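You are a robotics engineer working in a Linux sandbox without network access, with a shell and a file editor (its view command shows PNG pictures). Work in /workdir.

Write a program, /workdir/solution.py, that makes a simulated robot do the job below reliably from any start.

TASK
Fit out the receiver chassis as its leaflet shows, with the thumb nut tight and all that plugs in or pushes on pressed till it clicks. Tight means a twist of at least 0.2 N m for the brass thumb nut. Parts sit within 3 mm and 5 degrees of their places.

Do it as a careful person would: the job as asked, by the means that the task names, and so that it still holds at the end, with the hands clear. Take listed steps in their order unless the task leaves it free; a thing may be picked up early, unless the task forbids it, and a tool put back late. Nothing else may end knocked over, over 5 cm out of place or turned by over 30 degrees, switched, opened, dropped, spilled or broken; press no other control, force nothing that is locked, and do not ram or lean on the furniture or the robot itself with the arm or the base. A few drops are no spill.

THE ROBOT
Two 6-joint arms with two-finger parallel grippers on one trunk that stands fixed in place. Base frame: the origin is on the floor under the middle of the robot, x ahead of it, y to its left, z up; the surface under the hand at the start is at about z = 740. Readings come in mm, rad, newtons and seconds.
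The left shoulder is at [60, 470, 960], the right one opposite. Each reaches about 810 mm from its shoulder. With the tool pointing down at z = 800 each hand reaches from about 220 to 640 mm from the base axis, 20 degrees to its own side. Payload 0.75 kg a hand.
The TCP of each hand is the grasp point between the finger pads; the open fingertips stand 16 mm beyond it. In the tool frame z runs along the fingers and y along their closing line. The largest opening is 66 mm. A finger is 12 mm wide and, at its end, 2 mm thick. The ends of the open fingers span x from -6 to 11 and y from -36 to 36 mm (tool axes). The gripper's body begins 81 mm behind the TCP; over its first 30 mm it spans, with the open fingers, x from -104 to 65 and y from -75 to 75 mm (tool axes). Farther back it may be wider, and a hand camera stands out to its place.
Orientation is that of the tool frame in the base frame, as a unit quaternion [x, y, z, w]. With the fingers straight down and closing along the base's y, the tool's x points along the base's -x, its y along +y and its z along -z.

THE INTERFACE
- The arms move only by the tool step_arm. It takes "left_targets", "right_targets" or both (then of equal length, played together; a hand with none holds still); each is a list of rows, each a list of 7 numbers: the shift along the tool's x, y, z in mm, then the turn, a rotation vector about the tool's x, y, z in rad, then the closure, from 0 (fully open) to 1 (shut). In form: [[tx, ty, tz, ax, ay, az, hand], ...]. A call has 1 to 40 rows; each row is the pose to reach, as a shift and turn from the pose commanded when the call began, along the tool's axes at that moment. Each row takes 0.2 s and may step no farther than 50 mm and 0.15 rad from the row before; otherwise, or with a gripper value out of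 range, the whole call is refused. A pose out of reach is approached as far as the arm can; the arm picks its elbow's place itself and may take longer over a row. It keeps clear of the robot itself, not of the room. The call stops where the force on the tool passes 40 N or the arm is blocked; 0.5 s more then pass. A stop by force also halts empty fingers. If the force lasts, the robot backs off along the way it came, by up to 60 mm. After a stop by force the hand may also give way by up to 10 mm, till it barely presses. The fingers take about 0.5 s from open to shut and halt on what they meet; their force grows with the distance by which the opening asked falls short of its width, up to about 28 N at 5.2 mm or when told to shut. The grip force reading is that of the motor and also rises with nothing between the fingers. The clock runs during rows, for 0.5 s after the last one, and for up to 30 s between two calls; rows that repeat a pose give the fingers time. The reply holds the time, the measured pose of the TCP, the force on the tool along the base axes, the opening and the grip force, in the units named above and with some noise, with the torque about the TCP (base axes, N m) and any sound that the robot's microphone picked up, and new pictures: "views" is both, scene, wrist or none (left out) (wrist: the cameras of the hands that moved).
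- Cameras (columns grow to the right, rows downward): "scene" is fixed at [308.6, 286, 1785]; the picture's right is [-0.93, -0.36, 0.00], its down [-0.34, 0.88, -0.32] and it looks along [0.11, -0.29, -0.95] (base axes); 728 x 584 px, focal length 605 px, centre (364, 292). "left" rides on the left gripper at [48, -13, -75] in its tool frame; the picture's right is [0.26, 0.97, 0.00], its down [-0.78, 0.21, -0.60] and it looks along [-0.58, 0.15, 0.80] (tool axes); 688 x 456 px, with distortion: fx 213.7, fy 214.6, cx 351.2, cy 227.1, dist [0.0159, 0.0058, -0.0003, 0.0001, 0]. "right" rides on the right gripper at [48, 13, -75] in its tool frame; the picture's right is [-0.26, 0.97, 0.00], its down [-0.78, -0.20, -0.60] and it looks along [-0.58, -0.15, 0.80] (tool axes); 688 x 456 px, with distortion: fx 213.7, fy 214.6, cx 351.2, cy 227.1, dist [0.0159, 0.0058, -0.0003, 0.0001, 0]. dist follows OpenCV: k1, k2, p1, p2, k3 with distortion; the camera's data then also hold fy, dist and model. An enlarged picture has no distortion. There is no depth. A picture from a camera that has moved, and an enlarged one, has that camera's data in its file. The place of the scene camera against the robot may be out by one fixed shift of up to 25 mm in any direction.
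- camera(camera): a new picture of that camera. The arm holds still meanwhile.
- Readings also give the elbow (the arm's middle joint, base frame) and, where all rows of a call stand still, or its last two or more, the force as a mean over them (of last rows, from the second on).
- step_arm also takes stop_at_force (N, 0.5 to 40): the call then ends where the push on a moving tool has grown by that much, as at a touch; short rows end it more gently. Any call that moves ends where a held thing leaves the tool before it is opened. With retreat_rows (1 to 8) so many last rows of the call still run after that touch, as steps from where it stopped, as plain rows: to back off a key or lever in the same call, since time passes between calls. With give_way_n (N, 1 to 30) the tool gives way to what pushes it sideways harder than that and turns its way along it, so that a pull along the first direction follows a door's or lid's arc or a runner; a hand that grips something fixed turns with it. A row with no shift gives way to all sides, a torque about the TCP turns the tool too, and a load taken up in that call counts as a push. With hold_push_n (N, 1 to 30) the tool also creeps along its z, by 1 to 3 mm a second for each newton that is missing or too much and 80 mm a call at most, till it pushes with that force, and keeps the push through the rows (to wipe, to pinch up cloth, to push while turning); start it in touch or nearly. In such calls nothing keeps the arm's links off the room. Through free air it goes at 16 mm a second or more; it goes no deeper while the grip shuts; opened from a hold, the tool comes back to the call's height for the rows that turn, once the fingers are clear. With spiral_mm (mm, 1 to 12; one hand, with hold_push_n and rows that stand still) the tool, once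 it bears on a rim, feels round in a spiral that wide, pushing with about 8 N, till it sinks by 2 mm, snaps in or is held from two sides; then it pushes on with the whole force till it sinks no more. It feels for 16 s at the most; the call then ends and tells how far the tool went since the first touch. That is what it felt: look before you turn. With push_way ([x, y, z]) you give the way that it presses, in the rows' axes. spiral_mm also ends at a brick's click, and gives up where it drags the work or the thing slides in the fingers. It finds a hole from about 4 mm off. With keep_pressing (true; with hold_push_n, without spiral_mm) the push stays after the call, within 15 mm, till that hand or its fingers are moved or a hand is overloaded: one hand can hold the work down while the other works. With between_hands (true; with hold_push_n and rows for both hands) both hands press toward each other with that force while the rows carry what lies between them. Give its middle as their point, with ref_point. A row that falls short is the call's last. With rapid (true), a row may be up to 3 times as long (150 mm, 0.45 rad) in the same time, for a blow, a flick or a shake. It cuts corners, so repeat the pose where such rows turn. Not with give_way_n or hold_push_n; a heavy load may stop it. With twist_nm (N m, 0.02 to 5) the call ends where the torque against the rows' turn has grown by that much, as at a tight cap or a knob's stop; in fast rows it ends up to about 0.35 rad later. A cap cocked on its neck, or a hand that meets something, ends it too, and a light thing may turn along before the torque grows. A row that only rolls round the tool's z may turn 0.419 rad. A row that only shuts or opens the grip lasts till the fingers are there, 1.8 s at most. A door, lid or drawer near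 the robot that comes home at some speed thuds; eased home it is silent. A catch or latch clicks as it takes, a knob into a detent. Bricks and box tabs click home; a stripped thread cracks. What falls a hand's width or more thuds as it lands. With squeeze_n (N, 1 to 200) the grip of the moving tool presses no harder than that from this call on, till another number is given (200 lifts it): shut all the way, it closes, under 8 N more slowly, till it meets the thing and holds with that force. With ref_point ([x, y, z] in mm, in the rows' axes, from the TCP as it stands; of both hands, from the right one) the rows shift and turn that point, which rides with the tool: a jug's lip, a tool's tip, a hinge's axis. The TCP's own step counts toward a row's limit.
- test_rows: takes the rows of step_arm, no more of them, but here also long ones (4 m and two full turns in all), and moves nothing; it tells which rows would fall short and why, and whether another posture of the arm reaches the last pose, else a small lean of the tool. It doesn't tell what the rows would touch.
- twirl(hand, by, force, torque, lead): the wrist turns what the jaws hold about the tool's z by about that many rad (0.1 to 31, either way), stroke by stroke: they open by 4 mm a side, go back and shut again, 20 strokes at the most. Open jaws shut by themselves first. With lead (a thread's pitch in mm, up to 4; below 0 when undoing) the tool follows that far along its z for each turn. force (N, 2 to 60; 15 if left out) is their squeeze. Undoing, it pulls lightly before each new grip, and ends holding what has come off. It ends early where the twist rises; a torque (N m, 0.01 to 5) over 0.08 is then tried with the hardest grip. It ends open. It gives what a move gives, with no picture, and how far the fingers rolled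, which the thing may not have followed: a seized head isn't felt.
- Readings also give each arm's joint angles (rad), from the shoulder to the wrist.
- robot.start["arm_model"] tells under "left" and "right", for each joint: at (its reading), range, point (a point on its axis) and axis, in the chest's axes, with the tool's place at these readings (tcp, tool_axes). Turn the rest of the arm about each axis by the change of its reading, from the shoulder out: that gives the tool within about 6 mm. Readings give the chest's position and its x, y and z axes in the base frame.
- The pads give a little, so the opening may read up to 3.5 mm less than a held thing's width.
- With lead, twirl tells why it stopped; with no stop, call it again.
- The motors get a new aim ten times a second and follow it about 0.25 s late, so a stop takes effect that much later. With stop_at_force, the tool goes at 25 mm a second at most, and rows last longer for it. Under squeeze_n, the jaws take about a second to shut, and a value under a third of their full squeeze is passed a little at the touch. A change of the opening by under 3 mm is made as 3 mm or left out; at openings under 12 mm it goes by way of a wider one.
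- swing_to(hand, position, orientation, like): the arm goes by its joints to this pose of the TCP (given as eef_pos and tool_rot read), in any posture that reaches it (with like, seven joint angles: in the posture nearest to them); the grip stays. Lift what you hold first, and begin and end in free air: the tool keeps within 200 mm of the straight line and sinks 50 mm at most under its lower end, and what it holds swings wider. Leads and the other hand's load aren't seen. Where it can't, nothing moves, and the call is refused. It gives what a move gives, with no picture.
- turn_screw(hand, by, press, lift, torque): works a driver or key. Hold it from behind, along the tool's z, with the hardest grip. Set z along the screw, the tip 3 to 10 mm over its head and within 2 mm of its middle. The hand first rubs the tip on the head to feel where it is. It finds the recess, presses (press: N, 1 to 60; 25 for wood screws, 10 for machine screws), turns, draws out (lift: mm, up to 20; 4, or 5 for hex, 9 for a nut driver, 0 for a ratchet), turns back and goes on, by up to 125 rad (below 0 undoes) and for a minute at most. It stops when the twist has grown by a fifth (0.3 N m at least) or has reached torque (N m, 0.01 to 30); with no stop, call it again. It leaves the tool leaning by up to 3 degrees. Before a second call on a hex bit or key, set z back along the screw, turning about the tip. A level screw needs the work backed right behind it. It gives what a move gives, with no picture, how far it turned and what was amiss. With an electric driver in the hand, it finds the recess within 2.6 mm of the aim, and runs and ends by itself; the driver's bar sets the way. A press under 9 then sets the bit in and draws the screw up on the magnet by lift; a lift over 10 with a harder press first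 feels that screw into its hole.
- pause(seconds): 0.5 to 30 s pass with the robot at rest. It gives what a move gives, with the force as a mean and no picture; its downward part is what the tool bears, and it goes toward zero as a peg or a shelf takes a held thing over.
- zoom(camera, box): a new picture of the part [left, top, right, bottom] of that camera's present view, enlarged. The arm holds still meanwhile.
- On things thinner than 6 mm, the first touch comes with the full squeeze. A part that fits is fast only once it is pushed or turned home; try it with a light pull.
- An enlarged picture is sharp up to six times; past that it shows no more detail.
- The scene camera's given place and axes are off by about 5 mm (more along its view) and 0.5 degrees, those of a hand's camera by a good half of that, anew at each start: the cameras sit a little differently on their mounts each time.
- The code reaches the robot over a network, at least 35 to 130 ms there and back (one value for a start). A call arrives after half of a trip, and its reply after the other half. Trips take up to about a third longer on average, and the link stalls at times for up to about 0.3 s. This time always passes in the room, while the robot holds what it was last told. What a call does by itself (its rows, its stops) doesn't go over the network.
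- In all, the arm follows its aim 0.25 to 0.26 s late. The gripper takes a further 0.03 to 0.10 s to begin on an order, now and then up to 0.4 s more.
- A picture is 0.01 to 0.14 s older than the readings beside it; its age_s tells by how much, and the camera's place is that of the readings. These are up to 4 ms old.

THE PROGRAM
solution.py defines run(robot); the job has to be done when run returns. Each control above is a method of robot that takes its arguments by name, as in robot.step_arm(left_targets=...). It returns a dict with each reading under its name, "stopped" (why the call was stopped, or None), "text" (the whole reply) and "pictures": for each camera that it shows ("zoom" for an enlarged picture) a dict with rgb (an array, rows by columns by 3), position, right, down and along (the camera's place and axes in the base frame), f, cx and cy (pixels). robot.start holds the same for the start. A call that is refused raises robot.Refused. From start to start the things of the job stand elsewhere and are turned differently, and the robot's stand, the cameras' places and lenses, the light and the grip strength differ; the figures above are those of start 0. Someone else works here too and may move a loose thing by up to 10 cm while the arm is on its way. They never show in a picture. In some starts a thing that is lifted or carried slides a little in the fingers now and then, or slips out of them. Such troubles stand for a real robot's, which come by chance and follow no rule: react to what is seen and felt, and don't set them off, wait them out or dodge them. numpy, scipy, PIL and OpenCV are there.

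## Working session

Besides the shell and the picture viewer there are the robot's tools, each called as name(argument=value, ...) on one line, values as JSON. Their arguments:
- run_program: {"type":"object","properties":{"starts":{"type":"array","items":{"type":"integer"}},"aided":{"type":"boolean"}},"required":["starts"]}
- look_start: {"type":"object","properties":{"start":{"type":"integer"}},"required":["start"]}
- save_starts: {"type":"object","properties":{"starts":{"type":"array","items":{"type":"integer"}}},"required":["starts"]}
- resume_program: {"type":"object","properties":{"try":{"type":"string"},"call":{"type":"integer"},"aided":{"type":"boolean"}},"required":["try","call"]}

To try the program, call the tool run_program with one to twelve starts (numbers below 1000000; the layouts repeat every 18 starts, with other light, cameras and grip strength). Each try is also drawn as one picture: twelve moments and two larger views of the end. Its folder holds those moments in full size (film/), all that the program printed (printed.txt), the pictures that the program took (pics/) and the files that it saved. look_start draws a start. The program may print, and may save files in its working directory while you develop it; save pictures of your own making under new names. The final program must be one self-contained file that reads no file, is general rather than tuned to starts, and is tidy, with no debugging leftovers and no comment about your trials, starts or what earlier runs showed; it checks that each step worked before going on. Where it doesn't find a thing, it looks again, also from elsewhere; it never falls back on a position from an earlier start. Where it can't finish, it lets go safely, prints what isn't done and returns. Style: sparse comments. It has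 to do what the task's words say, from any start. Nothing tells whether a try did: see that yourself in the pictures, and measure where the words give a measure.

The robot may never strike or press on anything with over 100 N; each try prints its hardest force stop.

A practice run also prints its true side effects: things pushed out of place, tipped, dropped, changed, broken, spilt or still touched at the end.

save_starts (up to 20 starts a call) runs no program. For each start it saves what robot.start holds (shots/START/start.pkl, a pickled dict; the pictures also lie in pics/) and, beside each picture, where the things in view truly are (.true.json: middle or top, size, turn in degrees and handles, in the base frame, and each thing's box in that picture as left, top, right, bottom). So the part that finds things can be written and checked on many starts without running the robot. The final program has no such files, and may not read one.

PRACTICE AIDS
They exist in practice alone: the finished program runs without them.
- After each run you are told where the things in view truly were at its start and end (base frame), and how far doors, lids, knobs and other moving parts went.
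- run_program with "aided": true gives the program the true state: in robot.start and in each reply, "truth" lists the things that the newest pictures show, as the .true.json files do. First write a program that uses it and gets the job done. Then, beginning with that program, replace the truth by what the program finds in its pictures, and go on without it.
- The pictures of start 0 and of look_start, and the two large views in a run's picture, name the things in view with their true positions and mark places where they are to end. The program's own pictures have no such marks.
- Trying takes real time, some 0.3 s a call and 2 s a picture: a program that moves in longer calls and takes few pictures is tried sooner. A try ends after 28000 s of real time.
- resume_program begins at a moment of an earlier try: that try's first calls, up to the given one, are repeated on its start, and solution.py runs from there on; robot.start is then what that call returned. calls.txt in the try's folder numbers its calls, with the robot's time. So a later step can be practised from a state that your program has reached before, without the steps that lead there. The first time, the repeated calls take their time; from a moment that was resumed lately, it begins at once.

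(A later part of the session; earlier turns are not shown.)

```bash
cd /workdir && cat src/j_plan.py src/f_chain.py dev/dbg.py dev/full.py dev/sm.sh dev/lr.sh dev/off.py dev/vl.py
```

```text
# ---------------------------------------------------------------- planning

PAD = np.array([2.0, 0, 6])      # the point between the pads that a part's axis goes through
TIP = np.array([7.8, 0, 16])     # the lowest corner of the leaning fingers
SPARE = 13.0                     # how much wider than a part the fingers open


# Spots round the chassis over which the hand cameras search.
HUNT = np.array([(x, y, -DECK) for x, y in ((-190, 80), (-180, 250), (-40, 230), (-40, 340), (90, 250), (190, 280),
                                            (-190, -90), (-180, -250), (-40, -220), (-40, -330), (90, -250), (190, -280))])


def skin(corners, pitch):
    """Points all over the surface of a convex solid."""
    corners, points = np.array(corners, float), []
    for a, b, c in corners[ConvexHull(corners).simplices]:
        n = int(np.ceil(2 * max(norm(b - a), norm(c - a), norm(c - b)) / pitch))
        i, j = np.triu_indices(n + 1)
        points.append(a + np.outer(i / n, b - a) + np.outer(1 - j / n, c - a))
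    points = np.vstack(points)
    return np.vstack([corners, points[np.unique(np.round(points / pitch), axis=0, return_index=True)[1]]])


FINGER_SKIN = np.vstack([skin(part, pitch) for part, pitch in zip(FINGER_PARTS, (5, 9))])
PALM_SKIN = np.vstack([skin(box(*sides), 12) for sides in (
    ((-19, 19), (-75, 75), (-97, -71)), ((-37, 27), (-27, 27), (-200, -97)), ((-110, -57), (-25, 25), (-136, -95)))])


def hand_points(arm, opening):
    camera = skin(arm.mount[:3, 3] + [4, 0, -4] + box((-10, 10), (-11, 11), (-10, 10)), 7)
    return np.vstack([PALM_SKIN, camera, *both_fingers(FINGER_SKIN, opening)])


def part_points(part, hold):
    shape, angles = part.outside, np.arange(0, 6.28, 0.35)
    rings = [np.c_[r * np.cos(angles), r * np.sin(angles), np.full(len(angles), z)] for r, z in zip(shape.r, shape.z) if r > 8]
    return apply(hold, np.vstack(rings))


def gaps(points, bodies, most=25.0):
    """How near the points come to the table and to each body."""
    found = np.full(len(bodies) + 1, most)
    found[-1] = min(most, points[:, 2].min() - TABLE)
    middles = np.array([apply(body.place, body.outside.middle) for body in bodies])
    away = np.linalg.norm(np.clip(middles, points.min(0), points.max(0)) - middles, axis=1)
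    for n, body in enumerate(bodies):
        if away[n] < body.outside.reach + most:
            found[n] = min(most, body.outside.distance((points - body.foot) @ body.place[:3, :3]).min())
    return found


def hold_for(tilt, tip):
    """A part's pose in the tool frame, gripped at that tilt with the fingertips so high above its foot."""
    axes = tool_axes(0, tilt)
    below = -(axes @ (TIP - PAD))[2]
    return inverse(pose((tip + below) * UP - axes @ PAD, axes))


def tip_hold(tilt, height):
    """A part's pose in the tool frame, with the fingertips on the middle of its top."""
    axes = tool_axes(0, tilt)
    return inverse(pose(height * UP - axes @ TIP, axes))


def pinched(hold):
    """The hold once the fingers have drawn the part into their middle plane."""
    axis = unit(hold[:3, 2] * [1, 0, 1])
    return pose(hold[:3, 3] * [1, 0, 1], np.c_[np.cross([0, 1, 0], axis), [0, 1, 0], axis])


def tool_for(hold, foot, azimuth):
    """The tool pose that stands a held part upright at foot, with the fingers pointing along the azimuth."""
    axis = hold[:3, 2]
    side = unit(np.cross(axis, UP)) if abs(axis[2]) < 0.995 else unit(np.cross(axis, np.cross([0, 1, 0], axis)))
    axes = about_z(azimuth) @ np.array([np.cross(side, axis), side, axis])
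    return pose(foot - axes @ hold[:3, 3], axes)


def strain(q):
    """What speaks against a posture: a straight elbow or wrist, or a joint near its end."""
    if q is None or q[2] < 0.5 or not 0.24 < q[4] < 2.0 or max(abs(q[3]), abs(q[5])) > 2.7:
        return np.inf
    return 12 * max(0, 0.8 - q[2]) + 14 * max(0, 0.45 - q[4])


def stances(arm, hold, foot, rise, points, bodies):
    """The azimuths from which the arm can come straight down on foot from rise above it, each with its cost, the best first."""
    found = []
    for swerve in np.radians(np.arange(-70, 71, 10)):
        azimuth = arm.bearing(foot) + swerve
        T = tool_for(hold, foot, azimuth)
        cost = strain(arm.joints_for(T)) + 0.3 * strain(arm.joints_for(raised(T, rise))) + 1.5 * abs(swerve)
        if cost < np.inf:
            room = gaps(apply(T, points), bodies)
            if room.min() >= 3:
                found.append((cost + 0.15 * (np.maximum(13 - room, 0) ** 2).sum(), azimuth))
    return sorted(found)


def stroke_span(arm, hold, foot, points, bodies):
    """An unbroken run of azimuths through which the arm can turn a part that stands at foot."""
    ways = stances(arm, hold, foot, 0, points, bodies)
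    azimuths = sorted(azimuth for cost, azimuth in ways if cost < ways[0][0] + 4 and abs(azimuth - arm.bearing(foot)) < 0.9)
    return list(max(np.split(azimuths, np.flatnonzero(np.diff(azimuths) > 0.2) + 1), key=len))


def overlook(arm, spot):
    """A tool pose from which the hand's camera has a good view of a spot on the table, or None."""
    azimuth = arm.bearing(spot)
    for tilt in np.arange(0.1, 0.9, 0.1):
        T = pose(spot + about_z(azimuth) @ [-150 * np.tan(0.8 * tilt), 0, 180], tool_axes(azimuth, tilt))
        if strain(arm.joints_for(T)) < 2:
            return T
    return None


def climb(arm, q, height):
    """Joint angles from q up to the height: straight up as far as the arm reaches, then by the shoulder."""
    path, T = [q], arm.tool_at(q)
    rise = max(height - T[2, 3], 0)
    steps, straight = int(np.ceil(rise / 20)), True
    for k in range(1, steps + 1):
        q = arm.joints_for(raised(T, rise * k / steps), path[-1])
        straight = straight and q is not None and q[2] > 0.4 and abs(q[4]) > 0.15
        path.append(q if straight else path[-1] - np.eye(6)[1] * rise / steps / norm((T[:3, 3] - arm.chain.shoulder)[:2]))
    return path


def route(arm, start, end, points, bodies, margin=14.0):
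    """The lowest way up, over and down between two postures that keeps the points clear, or None."""
    def room(q):
        return gaps(apply(arm.tool_at(q), points), bodies).min()

    A, B = arm.tool_at(start), arm.tool_at(end)
    lowest, at_ends = max(A[2, 3], B[2, 3]), [min(room(q), 8) - 2 for q in (start, end)]
    steps = int(np.ceil(max(norm(gap(A, B)[:3]) / 24, np.abs(end - start).max() / 0.09))) + 1
    for height in np.arange(lowest, max(lowest + 1, 1120), 20):
        up, down = climb(arm, start, height), climb(arm, end, height)
        over = [up[-1] + (down[-1] - up[-1]) * (1 - np.cos(a)) / 2 for a in np.linspace(0, np.pi, steps + 1)]
        if all(room(q) >= margin for q in over):
            return up + over[1:] + down[::-1] if all(room(q) >= least for leg, least in zip((up, down), at_ends) for q in leg) else None
    return None


class Move:
    """How one arm takes a part and where it sets it down."""

    def __init__(self, cost, arm, hold, taking, setting, foot):
        self.cost, self.arm, self.hold, self.taking, self.setting, self.foot = cost, arm, hold, taking, setting, foot
        self.seat = None


def hover_rise(part, hold):
    """How far above the grip the fingertips are clear of the part's top."""
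    return part.outside.height - apply(inverse(hold), TIP)[2] + 16


def moves(arms, part, source, target, rise, bodies):
    """All the ways to take the part from source to target in one grip, the best first."""
    width, tips = GRIPS[part.kind]
    found = []
    for arm in arms:
        points = hand_points(arm, min(width + SPARE, WIDEST))
        for tilt, tip in product(np.radians(np.arange(10, 61, 5)), tips):
            hold = hold_for(tilt, tip)
            setting = stances(arm, hold, target, rise, points, bodies)
            taking = setting and stances(arm, hold, source, hover_rise(part, hold), points, bodies)
            if taking:
                cost = taking[0][0] + setting[0][0] + 4 * abs(tilt - 0.55) + tips.index(tip)
                found.append(Move(cost, arm, hold, taking[0][1], setting[0][1], target))
    return sorted(found, key=lambda move: move.cost)


# ---------------------------------------------------------------- arm geometry

JOINTS = [0, 1, 3, 4, 5, 6]


def about_y(angle):
    c, s = np.cos(angle), np.sin(angle)
    return np.array([[c, 0, s], [0, 1, 0], [-s, 0, c]])


def about_z(angle):
    c, s = np.cos(angle), np.sin(angle)
    return np.array([[c, -s, 0], [s, c, 0], [0, 0, 1]])


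class Chain:
    """Waist, shoulder, elbow and a three-joint wrist, measured from the robot's own description."""

    def __init__(self, start, side):
        model = start["arm_model"][side]
        at, points = np.array(model["at"])[JOINTS], np.array(model["point"])[JOINTS]
        self.range, self.sense = np.array(model["range"])[JOINTS], np.sign(model["axis"][0][2])
        self.shoulder = points[1] + start["chest position"]
        upper = (points[2] - points[1]) @ about_z(self.sense * at[0]) @ about_y(at[1])
        self.upper, self.bend = norm(upper), np.arctan2(upper[0], upper[2])
        self.fore, self.hand = norm(points[4] - points[2]), norm(model["tcp"] - points[4])

    def links(self, q):
        """Tool pose, and the point and the axis of each joint."""
        waist = about_z(self.sense * q[0])
        forearm = waist @ about_y(q[1] + q[2])
        rolled = forearm @ about_z(self.sense * q[3])
        hand = rolled @ about_y(q[4]) @ about_z(self.sense * q[5])
        elbow = self.shoulder + self.upper * (waist @ about_y(q[1] + self.bend))[:, 2]
        wrist = elbow + self.fore * forearm[:, 2]
        axes = [self.sense * UP, waist[:, 1], waist[:, 1], self.sense * forearm[:, 2], rolled[:, 1], self.sense * hand[:, 2]]
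        return pose(wrist + self.hand * hand[:, 2], hand), np.array([self.shoulder] * 2 + [elbow] + [wrist] * 3), np.array(axes)

    def forward(self, q):
        return self.links(q)[0]

    def jacobian(self, q, point=(0, 0, 0)):
        T, points, axes = self.links(q)
        return np.vstack([np.cross(axes, apply(T, point) - points).T, axes.T])

    def weight(self, q):
        """The torque of the arm's own weight about each joint, N m."""
        T, points, axes = self.links(q)
        shoulder, elbow, wrist = points[1:4]
        centres = [0.4 * shoulder + 0.6 * elbow, 0.6 * elbow + 0.4 * wrist, 0.2 * elbow + 0.8 * wrist,
                   wrist + 52 * T[:3, 2], apply(T, (-12, 0, -100))]
        masses = np.array([0.8, 0.4, 0.4, 0.12, 0.75])
        levers = np.cross(np.array(centres)[None] - points[:, None], -9.81e-3 * UP)
        return (np.einsum("jc,jmc->jm", axes, levers) * np.triu(np.ones((6, 5)), -1)) @ masses

    def solve(self, target, near=None):
        """Joint angles for the target, or None. The wrist bends down, unless near has it the other way."""
        way = target[:3, 3] - self.hand * target[:3, 2] - self.shoulder
        cosine = (way @ way - self.upper ** 2 - self.fore ** 2) / (2 * self.upper * self.fore)
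        if abs(cosine) > 1:
            return None
        waist, fold = np.arctan2(way[1], way[0]), np.arccos(cosine)
        upper = np.arctan2(norm(way[:2]), way[2]) - np.arctan2(self.fore * np.sin(fold), self.upper + self.fore * cosine)
        W = (about_z(waist) @ about_y(upper + fold)).T @ target[:3, :3]
        ways = [np.array([self.sense * waist, upper - self.bend, fold + self.bend, self.sense * np.arctan2(s * W[1, 2], s * W[0, 2]),
                          s * np.arccos(min(W[2, 2], 1)), self.sense * np.arctan2(s * W[2, 1], -s * W[2, 0])]) for s in (1, -1)]
        return ways[0] if near is None else min(ways, key=lambda q: norm(q - near))



# ---- development only
import pickle, time, os, sys, glob, types, builtins
sys.path.insert(0,'/workdir/dev')
np.set_printoptions(precision=1,suppress=True,linewidth=220,floatmode='maxprec')
LOGF=open('log.txt','w'); CALLS=[]; LOOKS=[]; MOVES=[]; VERB=False
def log(*a):
    builtins.print(f'[{len(CALLS)}]',*a,file=LOGF,flush=True)
def print(*a): builtins.print(*a); log('PRINT',*a)
class Spy:
    def __init__(s,robot): s.r=robot; s.start=robot.start; s.Refused=robot.Refused
    def __getattr__(s,name):
        f=getattr(s.r,name)
        def call(**kw):
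            try: r=f(**kw)
            except s.r.Refused as e:
                log('REFUSED',name,e); raise
            CALLS.append((name,kw,{k:v for k,v in r.items() if k!='pictures'}))
            extra=[l for l in r['text'].split('\n') if l.strip() and not l.startswith(('t:','left_','right_','chest','left joints','right joints'))]
            if name not in('zoom','camera') and (r['stopped'] or [l for l in extra if 'picture' not in l.lower()]): log('  *','|'.join(extra)[:160])
            return r
        return call
_look=World.look
def look(self,arm,watch=None,doubt=None,**kw):
    t0=arm.tool; h0=arm.grasp; p0=watch and watch.place; c0=self.chassis
    fit=_look(self,arm,watch,doubt,**kw)
    d=gap(arm.tool,t0)
    s=f'look {arm.side[0]} ov {fit.support(self.others(arm.held)):.2f} ch {fit.support(self.aboard):.2f}/{fit.count(self.aboard)} d {norm(d[:3]):.1f} {norm(d[3:])*1e3:.0f}'
    if self.chassis is not c0: s+=f' CHASSIS {gap(self.chassis,c0)[[0,1,5]]*[1,1,1e3]}'
    if arm.held:
        p=arm.held; g=gap(inverse(h0)@arm.hold@pose((0,0,p.pivot)),pose((0,0,p.pivot))); s+=f' | held {fit.support([p]):.2f}/{fit.count([p])} {g[:3]} {(g[3:5]*1e3).round()}'+(' REHOLD' if arm.grasp is not h0 else '')
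    if watch: s+=f' | {watch.kind} {fit.support([watch]):.2f}/{fit.count([watch])} d {gap(watch.place,p0)[:3]}'
    low=[f'{p.kind} {fit.support([p]):.2f}/{fit.count([p])}' for p in self.loose if p is not watch and p is not arm.held and fit.count([p])>30 and fit.support([p])<.25]
    if low: s+=' LOW '+','.join(low)
    log(s)
    LOOKS.append(dict(call=len(CALLS),pic=max(glob.glob(f'pics/*_{arm.side}.png'),key=lambda f:int(f[5:].split('_')[0]),default=None),side=arm.side,camera=fit.camera,mount=arm.mount,opening=arm.opening,bodies=[(b.kind,b.place.copy()) for b in self.parts],held=arm.held and self.parts.index(arm.held),watch=watch and self.parts.index(watch),good=fit.good,chassis=self.chassis,tool=arm.tool,
      sup=[(b.kind,b.seat,fit.support([b]),fit.count([b]),norm(b.foot-fit.camera[:3,3])) for b in self.parts]))
    return fit
World.look=look
def st(A,tag=''):
    T=A.tool
    s=f'{tag} F {A.force} op {A.opening:.1f}'
    if A.held: P=T@A.hold; s+=f' foot {P[:3,3]} lean {(P[:2,2]*1e3).round()}'
    else: s+=f' tcp {T[:3,3]}'
    log(s)
def spy(cls,name,f,before=None):
    old=getattr(cls,name)
    def new(self,*a,**k):
        if before: before(self,*a,**k)
        n=len(CALLS); r=old(self,*a,**k)
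        if f: f(self,r,len(CALLS)-n,*a,**k)
        return r
    setattr(cls,name,new)
def miss(A,T,p): return apply(A.tool,p)-apply(T,p)
spy(Arm,'settle',lambda A,r,n,T,p,*a,**k: log('  settle',n,miss(A,T,p)))
spy(Arm,'bear',lambda A,r,n,q,p,f,*a,**k: st(A,f'  bear {f}'))
spy(Arm,'jaws',lambda A,r,n,*a,**k: st(A,'  jaws'))
spy(Arm,'lower',lambda A,r,n,T,p,e,s: log(f'  lower ({e:.1f}) n {n}',miss(A,T,p),A.force))
spy(Arm,'nudge',lambda A,r,n,*a,**k: VERB and st(A,'    nudge'))
spy(Fitter,'take',None,lambda J,p,m: log('=====',p.kind,m.seat,m.arm.side,'t%.0f %+.0f %+.0f c%.0f'%(np.degrees(np.arccos(-m.hold[2,2])),np.degrees(m.taking-m.arm.bearing(p.foot)),np.degrees(m.setting-m.arm.bearing(m.foot)),m.cost),p.foot,m.foot))
TQ=[]
spy(Arm,'torque',lambda A,r,n,*a: TQ.append(('%d' if not n else '(%d)')%(100*r)))
def _tq(tag):
    if TQ: log('  TORQUE',' '.join(TQ)); TQ.clear()
spy(Fitter,'round_nut',lambda J,r,n,*a: log('  h %.1f'%r),lambda J,*a: _tq(''))
spy(Fitter,'draw_tight',lambda J,r,n,*a: (_tq(''),log('TIGHT %.2f'%r,n,'grip',max(c[2].get('left_grasp_force',0) for c in CALLS[-n:]))))
spy(Fitter,'start_nut',lambda J,r,n,*a: log('STARTNUT %.1f'%r))
spy(Fitter,'press_on_top',None,lambda J,p: log('TOPPRESS',p.kind))
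spy(Fitter,'begin',lambda J,r,n: checkpoint(J))
spy(Fitter,'fit',lambda J,r,n,k,s: (log('DONE',k,s,n),checkpoint(J)))
def _sv(W,r,n): log('SURVEY',W.chassis[:2,3],'%.3f'%np.arctan2(W.chassis[1,0],W.chassis[0,0]),'missing',W.missing,'weak',[(p.kind,round(p.worth,2),p.foot[:2].round().tolist()) for p in W.loose if p.worth<.65])
spy(World,'survey',_sv)
spy(Fitter,'hunt',lambda J,r,n: n and log('HUNT',n,'missing',J.world.missing,[(p.kind,round(p.worth,2),p.foot[:2].round().tolist()) for p in J.world.loose if p.hidden]))
_send=Arm.send
def send(A,cmds,*a,**k):
    T0=A.tool; r=_send(A,cmds,*a,**k); f=sys._getframe(1); names=[]
    while f: names.append(f.f_code.co_name); f=f.f_back
    if 'lower' in names and A.held: MOVES.append(('nudge' in names,(A.tool@A.hold-T0@A.hold)[:3,3],(A.tool@A.hold)[:3,3],A.held.kind,A.force))
    return r
Arm.send=send
_run=run
def run(robot):
    try: (main if 'main' in globals() else _run)(Spy(robot))
    finally:
        log('END t',[c[2].get('t') for c in CALLS if c[2].get('t')][-1:],'cpu %.0f'%time.process_time())
        pickle.dump((CALLS,LOOKS),open('log.pkl','wb')); pickle.dump(MOVES,open('moves.pkl','wb'))
def _mod():
    m=types.ModuleType(__name__); m.__dict__.update(globals()); sys.modules[__name__]=m
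def checkpoint(state):
    _mod(); names={id(v):k for k,v in SHAPES.items()}
    class P(pickle.Pickler):
        def persistent_id(s,o):
            if isinstance(o,Spy): return 'robot'
            if isinstance(o,Round) and id(o) in names: return names[id(o)]
            if isinstance(o,dict) and 'pictures' in o and 'text' in o: return 'reply'
    with open(f'cp_{len(CALLS)}.pkl','wb') as f: P(f).dump(state)
def restore(robot,run,call):
    _mod()
    class U(pickle.Unpickler):
        def persistent_load(s,k): return robot if k=='robot' else robot.start if k=='reply' else SHAPES[k]
    CALLS.extend([('none',{},{})]*call)
    return U(open(f'/workdir/runs/{run}/cp_{call}.pkl','rb')).load()
def carry_on(J,most=99):
    for job in [j for s in STEPS for j in s if not any((p.kind,p.seat)==j and p.home for p in J.world.parts)][:most]: J.persist(*job)
    J.clear()

# summary of runs NNN*
for d in /workdir/runs/$1*; do echo "#### $d"; sed 's/  */ /g; s/\[ /[/g; s/ \]/]/g' $d/log.txt | grep "PRINT\|STARTNUT\|CHASSIS\|TOPPRESS\|SURVEY\|HUNT\|TIGHT\|TORQUE\|END\|stopped\|REFUSED\|thud\|crack\|SLID" | cut -c1-${2:-170}; echo "snaps $(grep -c 'heard: snap' $d/log.txt) done $(grep -c DONE $d/log.txt)"; grep -A12 Traceback $d/printed.txt | tail -5; done
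# lr.sh RUNDIR from to
sed 's/  */ /g; s/\[ /[/g; s/ \]/]/g' /workdir/runs/$1/log.txt | awk -F'[][]' -v a=$2 -v b=$3 '$2>=a && $2<=b' | cut -c1-${4:-190}
# offline: load a checkpoint with a dummy robot
import sys,pickle,types,os
sys.path.insert(0,'/workdir/dev')
os.environ.setdefault('OMP_NUM_THREADS','1')
import sol
from sol import *
np.set_printoptions(precision=1,suppress=True,linewidth=220,floatmode='maxprec')
def load(run,call):
    import glob
    class U(pickle.Unpickler):
        def find_class(s,m,n):
            return getattr(sol,n) if hasattr(sol,n) and not m.startswith(('numpy','scipy')) else super().find_class(m,n)
        def persistent_load(s,k): return None if k in('robot','reply') else SHAPES[k]
    return U(open(glob.glob(f'/workdir/runs/{run}*/cp_{call}.pkl')[0],'rb')).load()
# view logged looks: vl.py run cols scale [-o overlay] [-c crop l,t,r,b] call...
import sys; sys.path.insert(0,'/workdir/dev')
from mfit import *
from mont import mont
a=sys.argv[1:]; over='-o' in a; a=[x for x in a if x!='-o']; crop=None
if '-c' in a: i=a.index('-c'); crop=list(map(int,a[i+1].split(','))); a=a[:i]+a[i+2:]
run='/workdir/runs/'+a[0]; cols=int(a[1]); sc=float(a[2])
C,L=pickle.load(open(run+'/log.pkl','rb')); ims=[]
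for c in map(int,a[3:]):
    e=[l for l in L if l['call']<=c][-1]; v=View(loadpic(run+'/'+e['pic'])); hide_fingers(v,e['mount'],e['opening'])
    B=chassis_bodies(e['chassis'])+[Body(k,SHAPES[k],p) for k,p in e['bodies']]
    if over: im=draw(v,e['camera'],B,sc=sc,gain=1.4)[0]
    else: im=cv2.resize(np.clip(loadpic(run+'/'+e['pic'])['rgb']*1.4,0,255).astype(np.uint8),None,fx=sc,fy=sc,interpolation=cv2.INTER_CUBIC)
    if crop: im=im[int(crop[1]*sc):int(crop[3]*sc),int(crop[0]*sc):int(crop[2]*sc)].copy()
    cv2.putText(im,str(e['call']),(4,24),0,.7,(0,255,0),2); ims.append(im)
mont(ims,'/workdir/pics/m.png',cols,1,1,False)
```

```bash
cd /workdir && ls runs | tail -12; sh dev/sm.sh 031 200
```

```text
023_start0
024_start0
025_start0
026_start0
027_start0
028_start0
029_start0
030_start0
031_start19
031_start25
031_start26
031_start31
#### /workdir/runs/031_start19
[12] SURVEY [549. 16.5] -0.009 missing [] weak []
[96] STARTNUT 12.4
[107] STARTNUT 6.4
[235] TORQUE 11 6 6 3 8 5 7 4 4 2 4 4 3 0 8 9 7 1
[245] TORQUE 5 10 13 8 11 11
[254] TORQUE 8 9 9 12 10 11
[267] TORQUE 3 4 7 9 21 (12) 16
[292] TORQUE 23 (19) 16 30 (24) 29 (24) 24 (20) 21 (15)
[310] TORQUE 12 3 11 27 (16) 30 (20) 35 (21)
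[340] TORQUE 30 (22) 44 (26) 37 (23) 32 (21) 24 (15) 26 (18)
[362] TORQUE 10 21 38 (28) 41 (30) 44 (31) 39 (30)
[375] TORQUE 31 (21) 21 19 15 0 4
[399] TORQUE 22 30 (19) 42 (27) 39 (25) 30 (25) 33 (26)
[421] TORQUE 0 11 29 (23) 33 (25) 31 (27) 29 (25)
[421] TIGHT 0.25 207 grip 33.8
[655] look l ov 0.66 ch 0.66/338 d 0.9 5 CHASSIS [0.7 0.2 11.4] | held 0.72/122 [0.2 0.2 0.8] [8. 5.]
[657] look l ov 0.64 ch 0.66/171 d 0.2 3 CHASSIS [0.9 0.9 -9.8] | held 0.72/121 [0.2 -0. 0.8] [7. -1.]
[932] END t [1765.2] cpu 58
snaps 17 done 20
#### /workdir/runs/031_start25
[12] SURVEY [544.5 24.] 0.000 missing [] weak []
[234] TORQUE 10 4 3 8 11 4 1 3 6 8 2 2 1 5 3 8 4 2
[243] TORQUE 11 8 6 9 7 11
[254] TORQUE 3 4 10 7 5 7
[263] TORQUE 10 7 5 10 9 12
[277] TORQUE 6 9 9 4 10 8
[287] TORQUE 8 9 9 6 15 6
[297] TORQUE 5 9 6 5 8 13
[297] TIGHT 0.11 85 grip 27.5
[320] TORQUE 7 5 8 6 7 5 8 13 5 1 5 4 2 1 0 6 6 3
[329] TORQUE 18 13 20 7 11 11
[348] TORQUE 19 20 25 (18) 22 (16) 24 (14) 13
[372] TORQUE 35 (23) 28 (17) 36 (22) 33 (24) 32 (20) 21
[394] TORQUE 22 27 (20) 31 (23) 33 (26) 29 (24) 24
[395] look l ov 0.67 ch 0.68/426 d 1.1 4 CHASSIS [-0.9 -0.3 24.2] | nut 0.69/61 d [-3.6 1.1 0.7]
[408] TORQUE 27 (20) 22 12 11 10 18
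[436] TORQUE 27 (17) 35 (22) 26 (18) 22 (15) 24 (19) 24 (18)
[461] TORQUE 13 25 (20) 37 (30) 27 (21) 46 (30) 36 (28)
[474] TORQUE 24 23 22 15 5 9
[499] TORQUE 19 28 (22) 34 (21) 30 (22) 37 (24) 29 (22)
[499] TIGHT 0.23 200 grip 27.7
[611] TOPPRESS voltage plug
[987] END t [1794.5] cpu 55
snaps 17 done 20
#### /workdir/runs/031_start26
[12] SURVEY [552. -78.] 0.000 missing [] weak []
[78] PRINT plate: the plate sticks on its way down
[96] SURVEY [551.6 -77.5] 0.003 missing [] weak []
[213] look l ov 0.74 ch 0.72/328 d 0.5 2 CHASSIS [-1.4 0.1 18.8] | nut 0.64/65 d [-3.5 1.2 -0.2]
[261] look l ov 0.74 ch 0.75/346 d 0.3 1 CHASSIS [-1.2 0.9 15.2] | nut 0.70/59 d [-2.9 1.7 -0.2]
[290] look l ov 0.72 ch 0.70/361 d 0.4 1 CHASSIS [-1.5 0.4 15.4] | nut 0.57/63 d [-3.2 1.2 -0.1]
[309] * stopped in row 21 (left hand): the torque grew by the amount asked; the commanded pose is now the measured one
[330] TORQUE 10 8 10 7 9 7 8 9 4 5 2 4 7 4 5 9 5 4
[352] TORQUE 8 25 (21) 31 (22) 32 (23) 27 (20) 10
[353] look l ov 0.71 ch 0.70/436 d 1.5 4 CHASSIS [-2.8 2.8 9.7] | nut 0.60/57 d [-3.9 3.4 -0.1]
[374] TORQUE 14 28 (22) 20 (19) 37 (21) 17 31 (17)
[390] TORQUE 16 26 (19) 22 (19) 18 19 14
[412] TORQUE 25 (21) 35 (27) 13 23 (19) 24 (19) 21
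[421] TORQUE 15 15 12 13 15 18
[438] TORQUE 0 8 15 13 26 (15) 31 (23)
[439] look l ov 0.72 ch 0.69/372 d 1.9 2 CHASSIS [-2.2 2.1 16.8] | nut 0.67/58 d [-4.2 3. 0.]
[461] TORQUE 27 (21) 34 (25) 17 26 (21) 29 (22) 16
[474] TORQUE 13 11 9 10 15 30 (12)
[489] TORQUE 18 3 15 19 15 21 (20)
[490] look l ov 0.74 ch 0.70/367 d 1.6 1 CHASSIS [-1.8 2. 15.2] | nut 0.67/57 d [-3.6 2.8 0.]
[509] TORQUE 34 (26) 27 (23) 32 (24) 15 19 21
[509] TIGHT 0.18 199 grip 33.9
[510] PRINT The fingers slip on the nut at 0.18 N m: it may not be tight enough.
[595] look l ov 0.69 ch 0.73/494 d 0.6 4 CHASSIS [-2.3 1.4 10.2] | held 0.26/119 [-1.1 0.3 0.] [3. 86.] REHOLD
[597] PRINT voltage plug: the voltage plug has slid in the fingers
[621] SURVEY [538.4 -66.5] 0.101 missing [] weak []
[947] TOPPRESS screen
[1051] END t [1915.0] cpu 92
snaps 17 done 20
#### /workdir/runs/031_start31
[12] SURVEY [550.5 25.5] 0.000 missing [] weak []
[228] TORQUE 6 8 6 6 9 6 4 6 7 5 7 4 3 6 3 4 6 6
[238] TORQUE 14 14 15 3 11 9
[250] TORQUE 10 8 11 8 12 12
[269] TORQUE 13 12 15 19 (17) 26 (20) 30 (20)
[285] TORQUE 23 (20) 23 (18) 16 10 6 9
[315] TORQUE 28 (23) 33 (27) 26 (25) 41 (23) 31 (20) 24 (15)
[327] TORQUE 28 (20) 18 18 10 3 -3
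[344] TORQUE 43 (30) 34 (26) 16 21 20 19
[368] TORQUE 22 14 18 30 (21) 32 (23) 33 (21)
[369] look l ov 0.64 ch 0.66/590 d 1.1 3 CHASSIS [-1.1 0.7 14.8] | nut 0.73/58 d [-2.8 1.6 0.6]
[384] TORQUE 26 (19) 27 (19) 23 14 13 2
[406] TORQUE 42 (25) 35 (28) 35 (24) 30 (26) 15 14
[406] TIGHT 0.24 197 grip 33.7
[408] PRINT black knob: the black knob isn't where it was
[421] SURVEY [547.5 27.8] 0.023 missing [] weak []
[761] TOPPRESS screen
[895] END t [1805.3] cpu 71
snaps 17 done 20
```

```bash
cd /workdir && ls runs/031_start26 | grep -v cp_ ; cat runs/031_start26/printed.txt | tail -20; ls runs/031_start26/film | head -30; sh dev/lr.sh 031_start26 110 360 | grep -v "settle\|jaws" | head -90
```

```text
calls.txt
film
film.png
log.pkl
log.txt
moves.pkl
pics
printed.txt
solution.py
plate: the plate sticks on its way down
The fingers slip on the nut at 0.18 N m: it may not be tight enough.
voltage plug: the voltage plug has slid in the fingers
00_0s.png
01_73s.png
02_123s.png
03_202s.png
04_316s.png
05_502s.png
06_692s.png
07_944s.png
08_1120s.png
09_1386s.png
10_1620s.png
11_1915s.png
[116] lower (19.5) n 6 [1.1 -1.1 22.6] [-8.8 5.8 6.9]
[118] look l ov 0.62 ch 0.64/614 d 0.2 2 | held 0.45/58 [2.7 0.1 -0.1] [5. 96.] REHOLD
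[130] lower (19.5) n 5 [-0.7 -0.3 19.] [-3.1 1.6 1.4]
[135] lower (0.0) n 5 [0.4 -0.6 -0.2] [-6.3 4.7 4.9]
[137] look l ov 0.67 ch 0.70/621 d 0.2 2 | plate 0.72/68 d [0.1 -0.5 0.3]
[137] DONE plate post 41
[137] ===== nut post left t35 -20 +0 c13 [525.2 114.2 740.] [611.7 32.5 827.]
[138] look l ov 0.74 ch 0.71/104 d 0.6 1 | nut 0.70/49 d [-0.3 0.7 0.]
[139] look l ov 0.65 ch 0.63/83 d 0.3 2 | nut 0.48/57 d [-0.3 0.6 0.]
[144] look l ov 0.77 ch 0.72/59 d 0.3 2 | held 0.41/35 [5.6 0.4 -1.7] [1. 38.] REHOLD
[145] look l ov 0.69 ch 0.71/337 d 0.5 3 | held 0.75/32 [-0.4 -0. 0.4] [-0. -37.]
[146] look l ov 0.69 ch 0.69/402 d 0.3 1 | held 0.74/32 [-0.4 -0. 0.3] [-2. -37.]
[151] lower (7.5) n 5 [2.5 0.2 6.4] [1.4 -0.8 1.5]
[153] look l ov 0.75 ch 0.72/372 d 0.1 1 | nut 0.74/56 d [-0. 0. -0.5]
[154] h 5.9
[157] bear 0 F [-0.3 1.4 1.4] op 21.6 tcp [611.8 31.5 844.2]
[159] look l ov 0.73 ch 0.71/375 d 0.5 1 | nut 0.63/48 d [-0. 0. -0.1]
[160] h 5.8
[163] bear 0 F [2.3 0. 5.2] op 22.8 tcp [611.6 34.2 845.]
[165] look l ov 0.73 ch 0.70/375 d 0.3 1 | nut 0.58/49 d [-0. 0. -0.2]
[169] h 5.6
[172] bear 0 F [-5.1 3. -0.3] op 22.8 tcp [610.6 34. 844.8]
[174] look l ov 0.76 ch 0.74/326 d 0.1 1 | nut 0.76/53 d [0. -0. -0.3]
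[179] h 5.3
[183] look l ov 0.73 ch 0.70/322 d 0.6 1 | nut 0.65/61 d [-0. 0.2 -0.2]
[184] h 5.1
[188] look l ov 0.71 ch 0.67/363 d 0.2 0 | nut 0.65/56 d [0. 0.1 -0.2]
[188] h 4.9
[192] look l ov 0.69 ch 0.66/352 d 0.4 1 | nut 0.59/60 d [-0. 0.2 -0.2]
[193] h 4.7
[197] look l ov 0.69 ch 0.64/360 d 0.2 1 | nut 0.56/58 d [-0. 0.2 -0.2]
[198] h 4.5
[202] look l ov 0.68 ch 0.65/357 d 0.3 1 | nut 0.61/56 d [-0. 0.1 -0.3]
[202] h 4.2
[206] look l ov 0.68 ch 0.64/345 d 0.6 1 | nut 0.58/58 d [-0. 0.2 -0.2]
[209] h 4.0
[213] look l ov 0.74 ch 0.72/328 d 0.5 2 CHASSIS [-1.4 0.1 18.8] | nut 0.64/65 d [-3.5 1.2 -0.2]
[216] h 3.9
[220] look l ov 0.73 ch 0.71/367 d 0.3 1 | nut 0.66/50 d [0. 0. -0.2]
[222] h 3.6
[226] look l ov 0.69 ch 0.67/360 d 0.6 2 | nut 0.56/43 d [-0. 0. -0.]
[229] h 3.6
[233] look l ov 0.72 ch 0.72/372 d 0.1 1 | nut 0.67/61 d [-0. 0.1 -0.4]
[233] h 3.2
[237] look l ov 0.74 ch 0.73/367 d 0.2 2 | nut 0.67/57 d [-0. 0. -0.3]
[237] h 2.9
[241] look l ov 0.71 ch 0.70/360 d 0.1 1 | nut 0.64/59 d [-0. 0.1 -0.1]
[243] h 2.8
[247] look l ov 0.69 ch 0.67/363 d 0.3 1 | nut 0.61/59 d [-0. 0.1 -0.2]
[248] h 2.6
[252] look l ov 0.65 ch 0.63/353 d 0.4 1 | nut 0.48/61 d [-0. 0.2 -0.1]
[257] h 2.4
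[261] look l ov 0.74 ch 0.75/346 d 0.3 1 CHASSIS [-1.2 0.9 15.2] | nut 0.70/59 d [-2.9 1.7 -0.2]
[262] h 2.2
[266] look l ov 0.71 ch 0.69/373 d 0.6 2 | nut 0.64/60 d [-0. 0.2 -0.2]
[266] h 2.0
[270] look l ov 0.70 ch 0.68/366 d 0.3 1 | nut 0.66/58 d [-0. 0.2 -0.2]
[271] h 1.7
[275] look l ov 0.69 ch 0.67/364 d 0.2 0 | nut 0.65/58 d [-0. 0.2 -0.2]
[275] h 1.5
[279] look l ov 0.67 ch 0.64/351 d 0.2 1 | nut 0.53/59 d [-0. 0.2 -0.2]
[281] h 1.3
[285] look l ov 0.65 ch 0.61/363 d 0.3 1 | nut 0.48/59 d [-0. 0.2 -0.2]
[286] h 1.0
[290] look l ov 0.72 ch 0.70/361 d 0.4 1 CHASSIS [-1.5 0.4 15.4] | nut 0.57/63 d [-3.2 1.2 -0.1]
[291] h 0.9
[295] look l ov 0.72 ch 0.70/369 d 0.1 1 | nut 0.60/61 d [-0. 0.1 -0.2]
[296] h 0.8
[300] look l ov 0.71 ch 0.69/367 d 0.1 1 | nut 0.56/59 d [-0. 0.1 -0.1]
[302] h 0.6
[306] look l ov 0.68 ch 0.65/366 d 0.3 1 | nut 0.52/59 d [-0. 0.1 -0.2]
[307] h 0.4
[309] * stopped in row 21 (left hand): the torque grew by the amount asked; the commanded pose is now the measured one
[311] look l ov 0.66 ch 0.61/323 d 0.6 1 | nut 0.52/58 d [-0. 0.1 -0.2]
[312] h 0.2
[330] TORQUE 10 8 10 7 9 7 8 9 4 5 2 4 7 4 5 9 5 4
[331] look l ov 0.64 ch 0.60/373 d 0.1 1 | nut 0.48/60 d [-0. 0.1 -0.]
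[332] h 0.2
[352] TORQUE 8 25 (21) 31 (22) 32 (23) 27 (20) 10
[353] look l ov 0.71 ch 0.70/436 d 1.5 4 CHASSIS [-2.8 2.8 9.7] | nut 0.60/57 d [-3.9 3.4 -0.1]
[354] h 0.1
```

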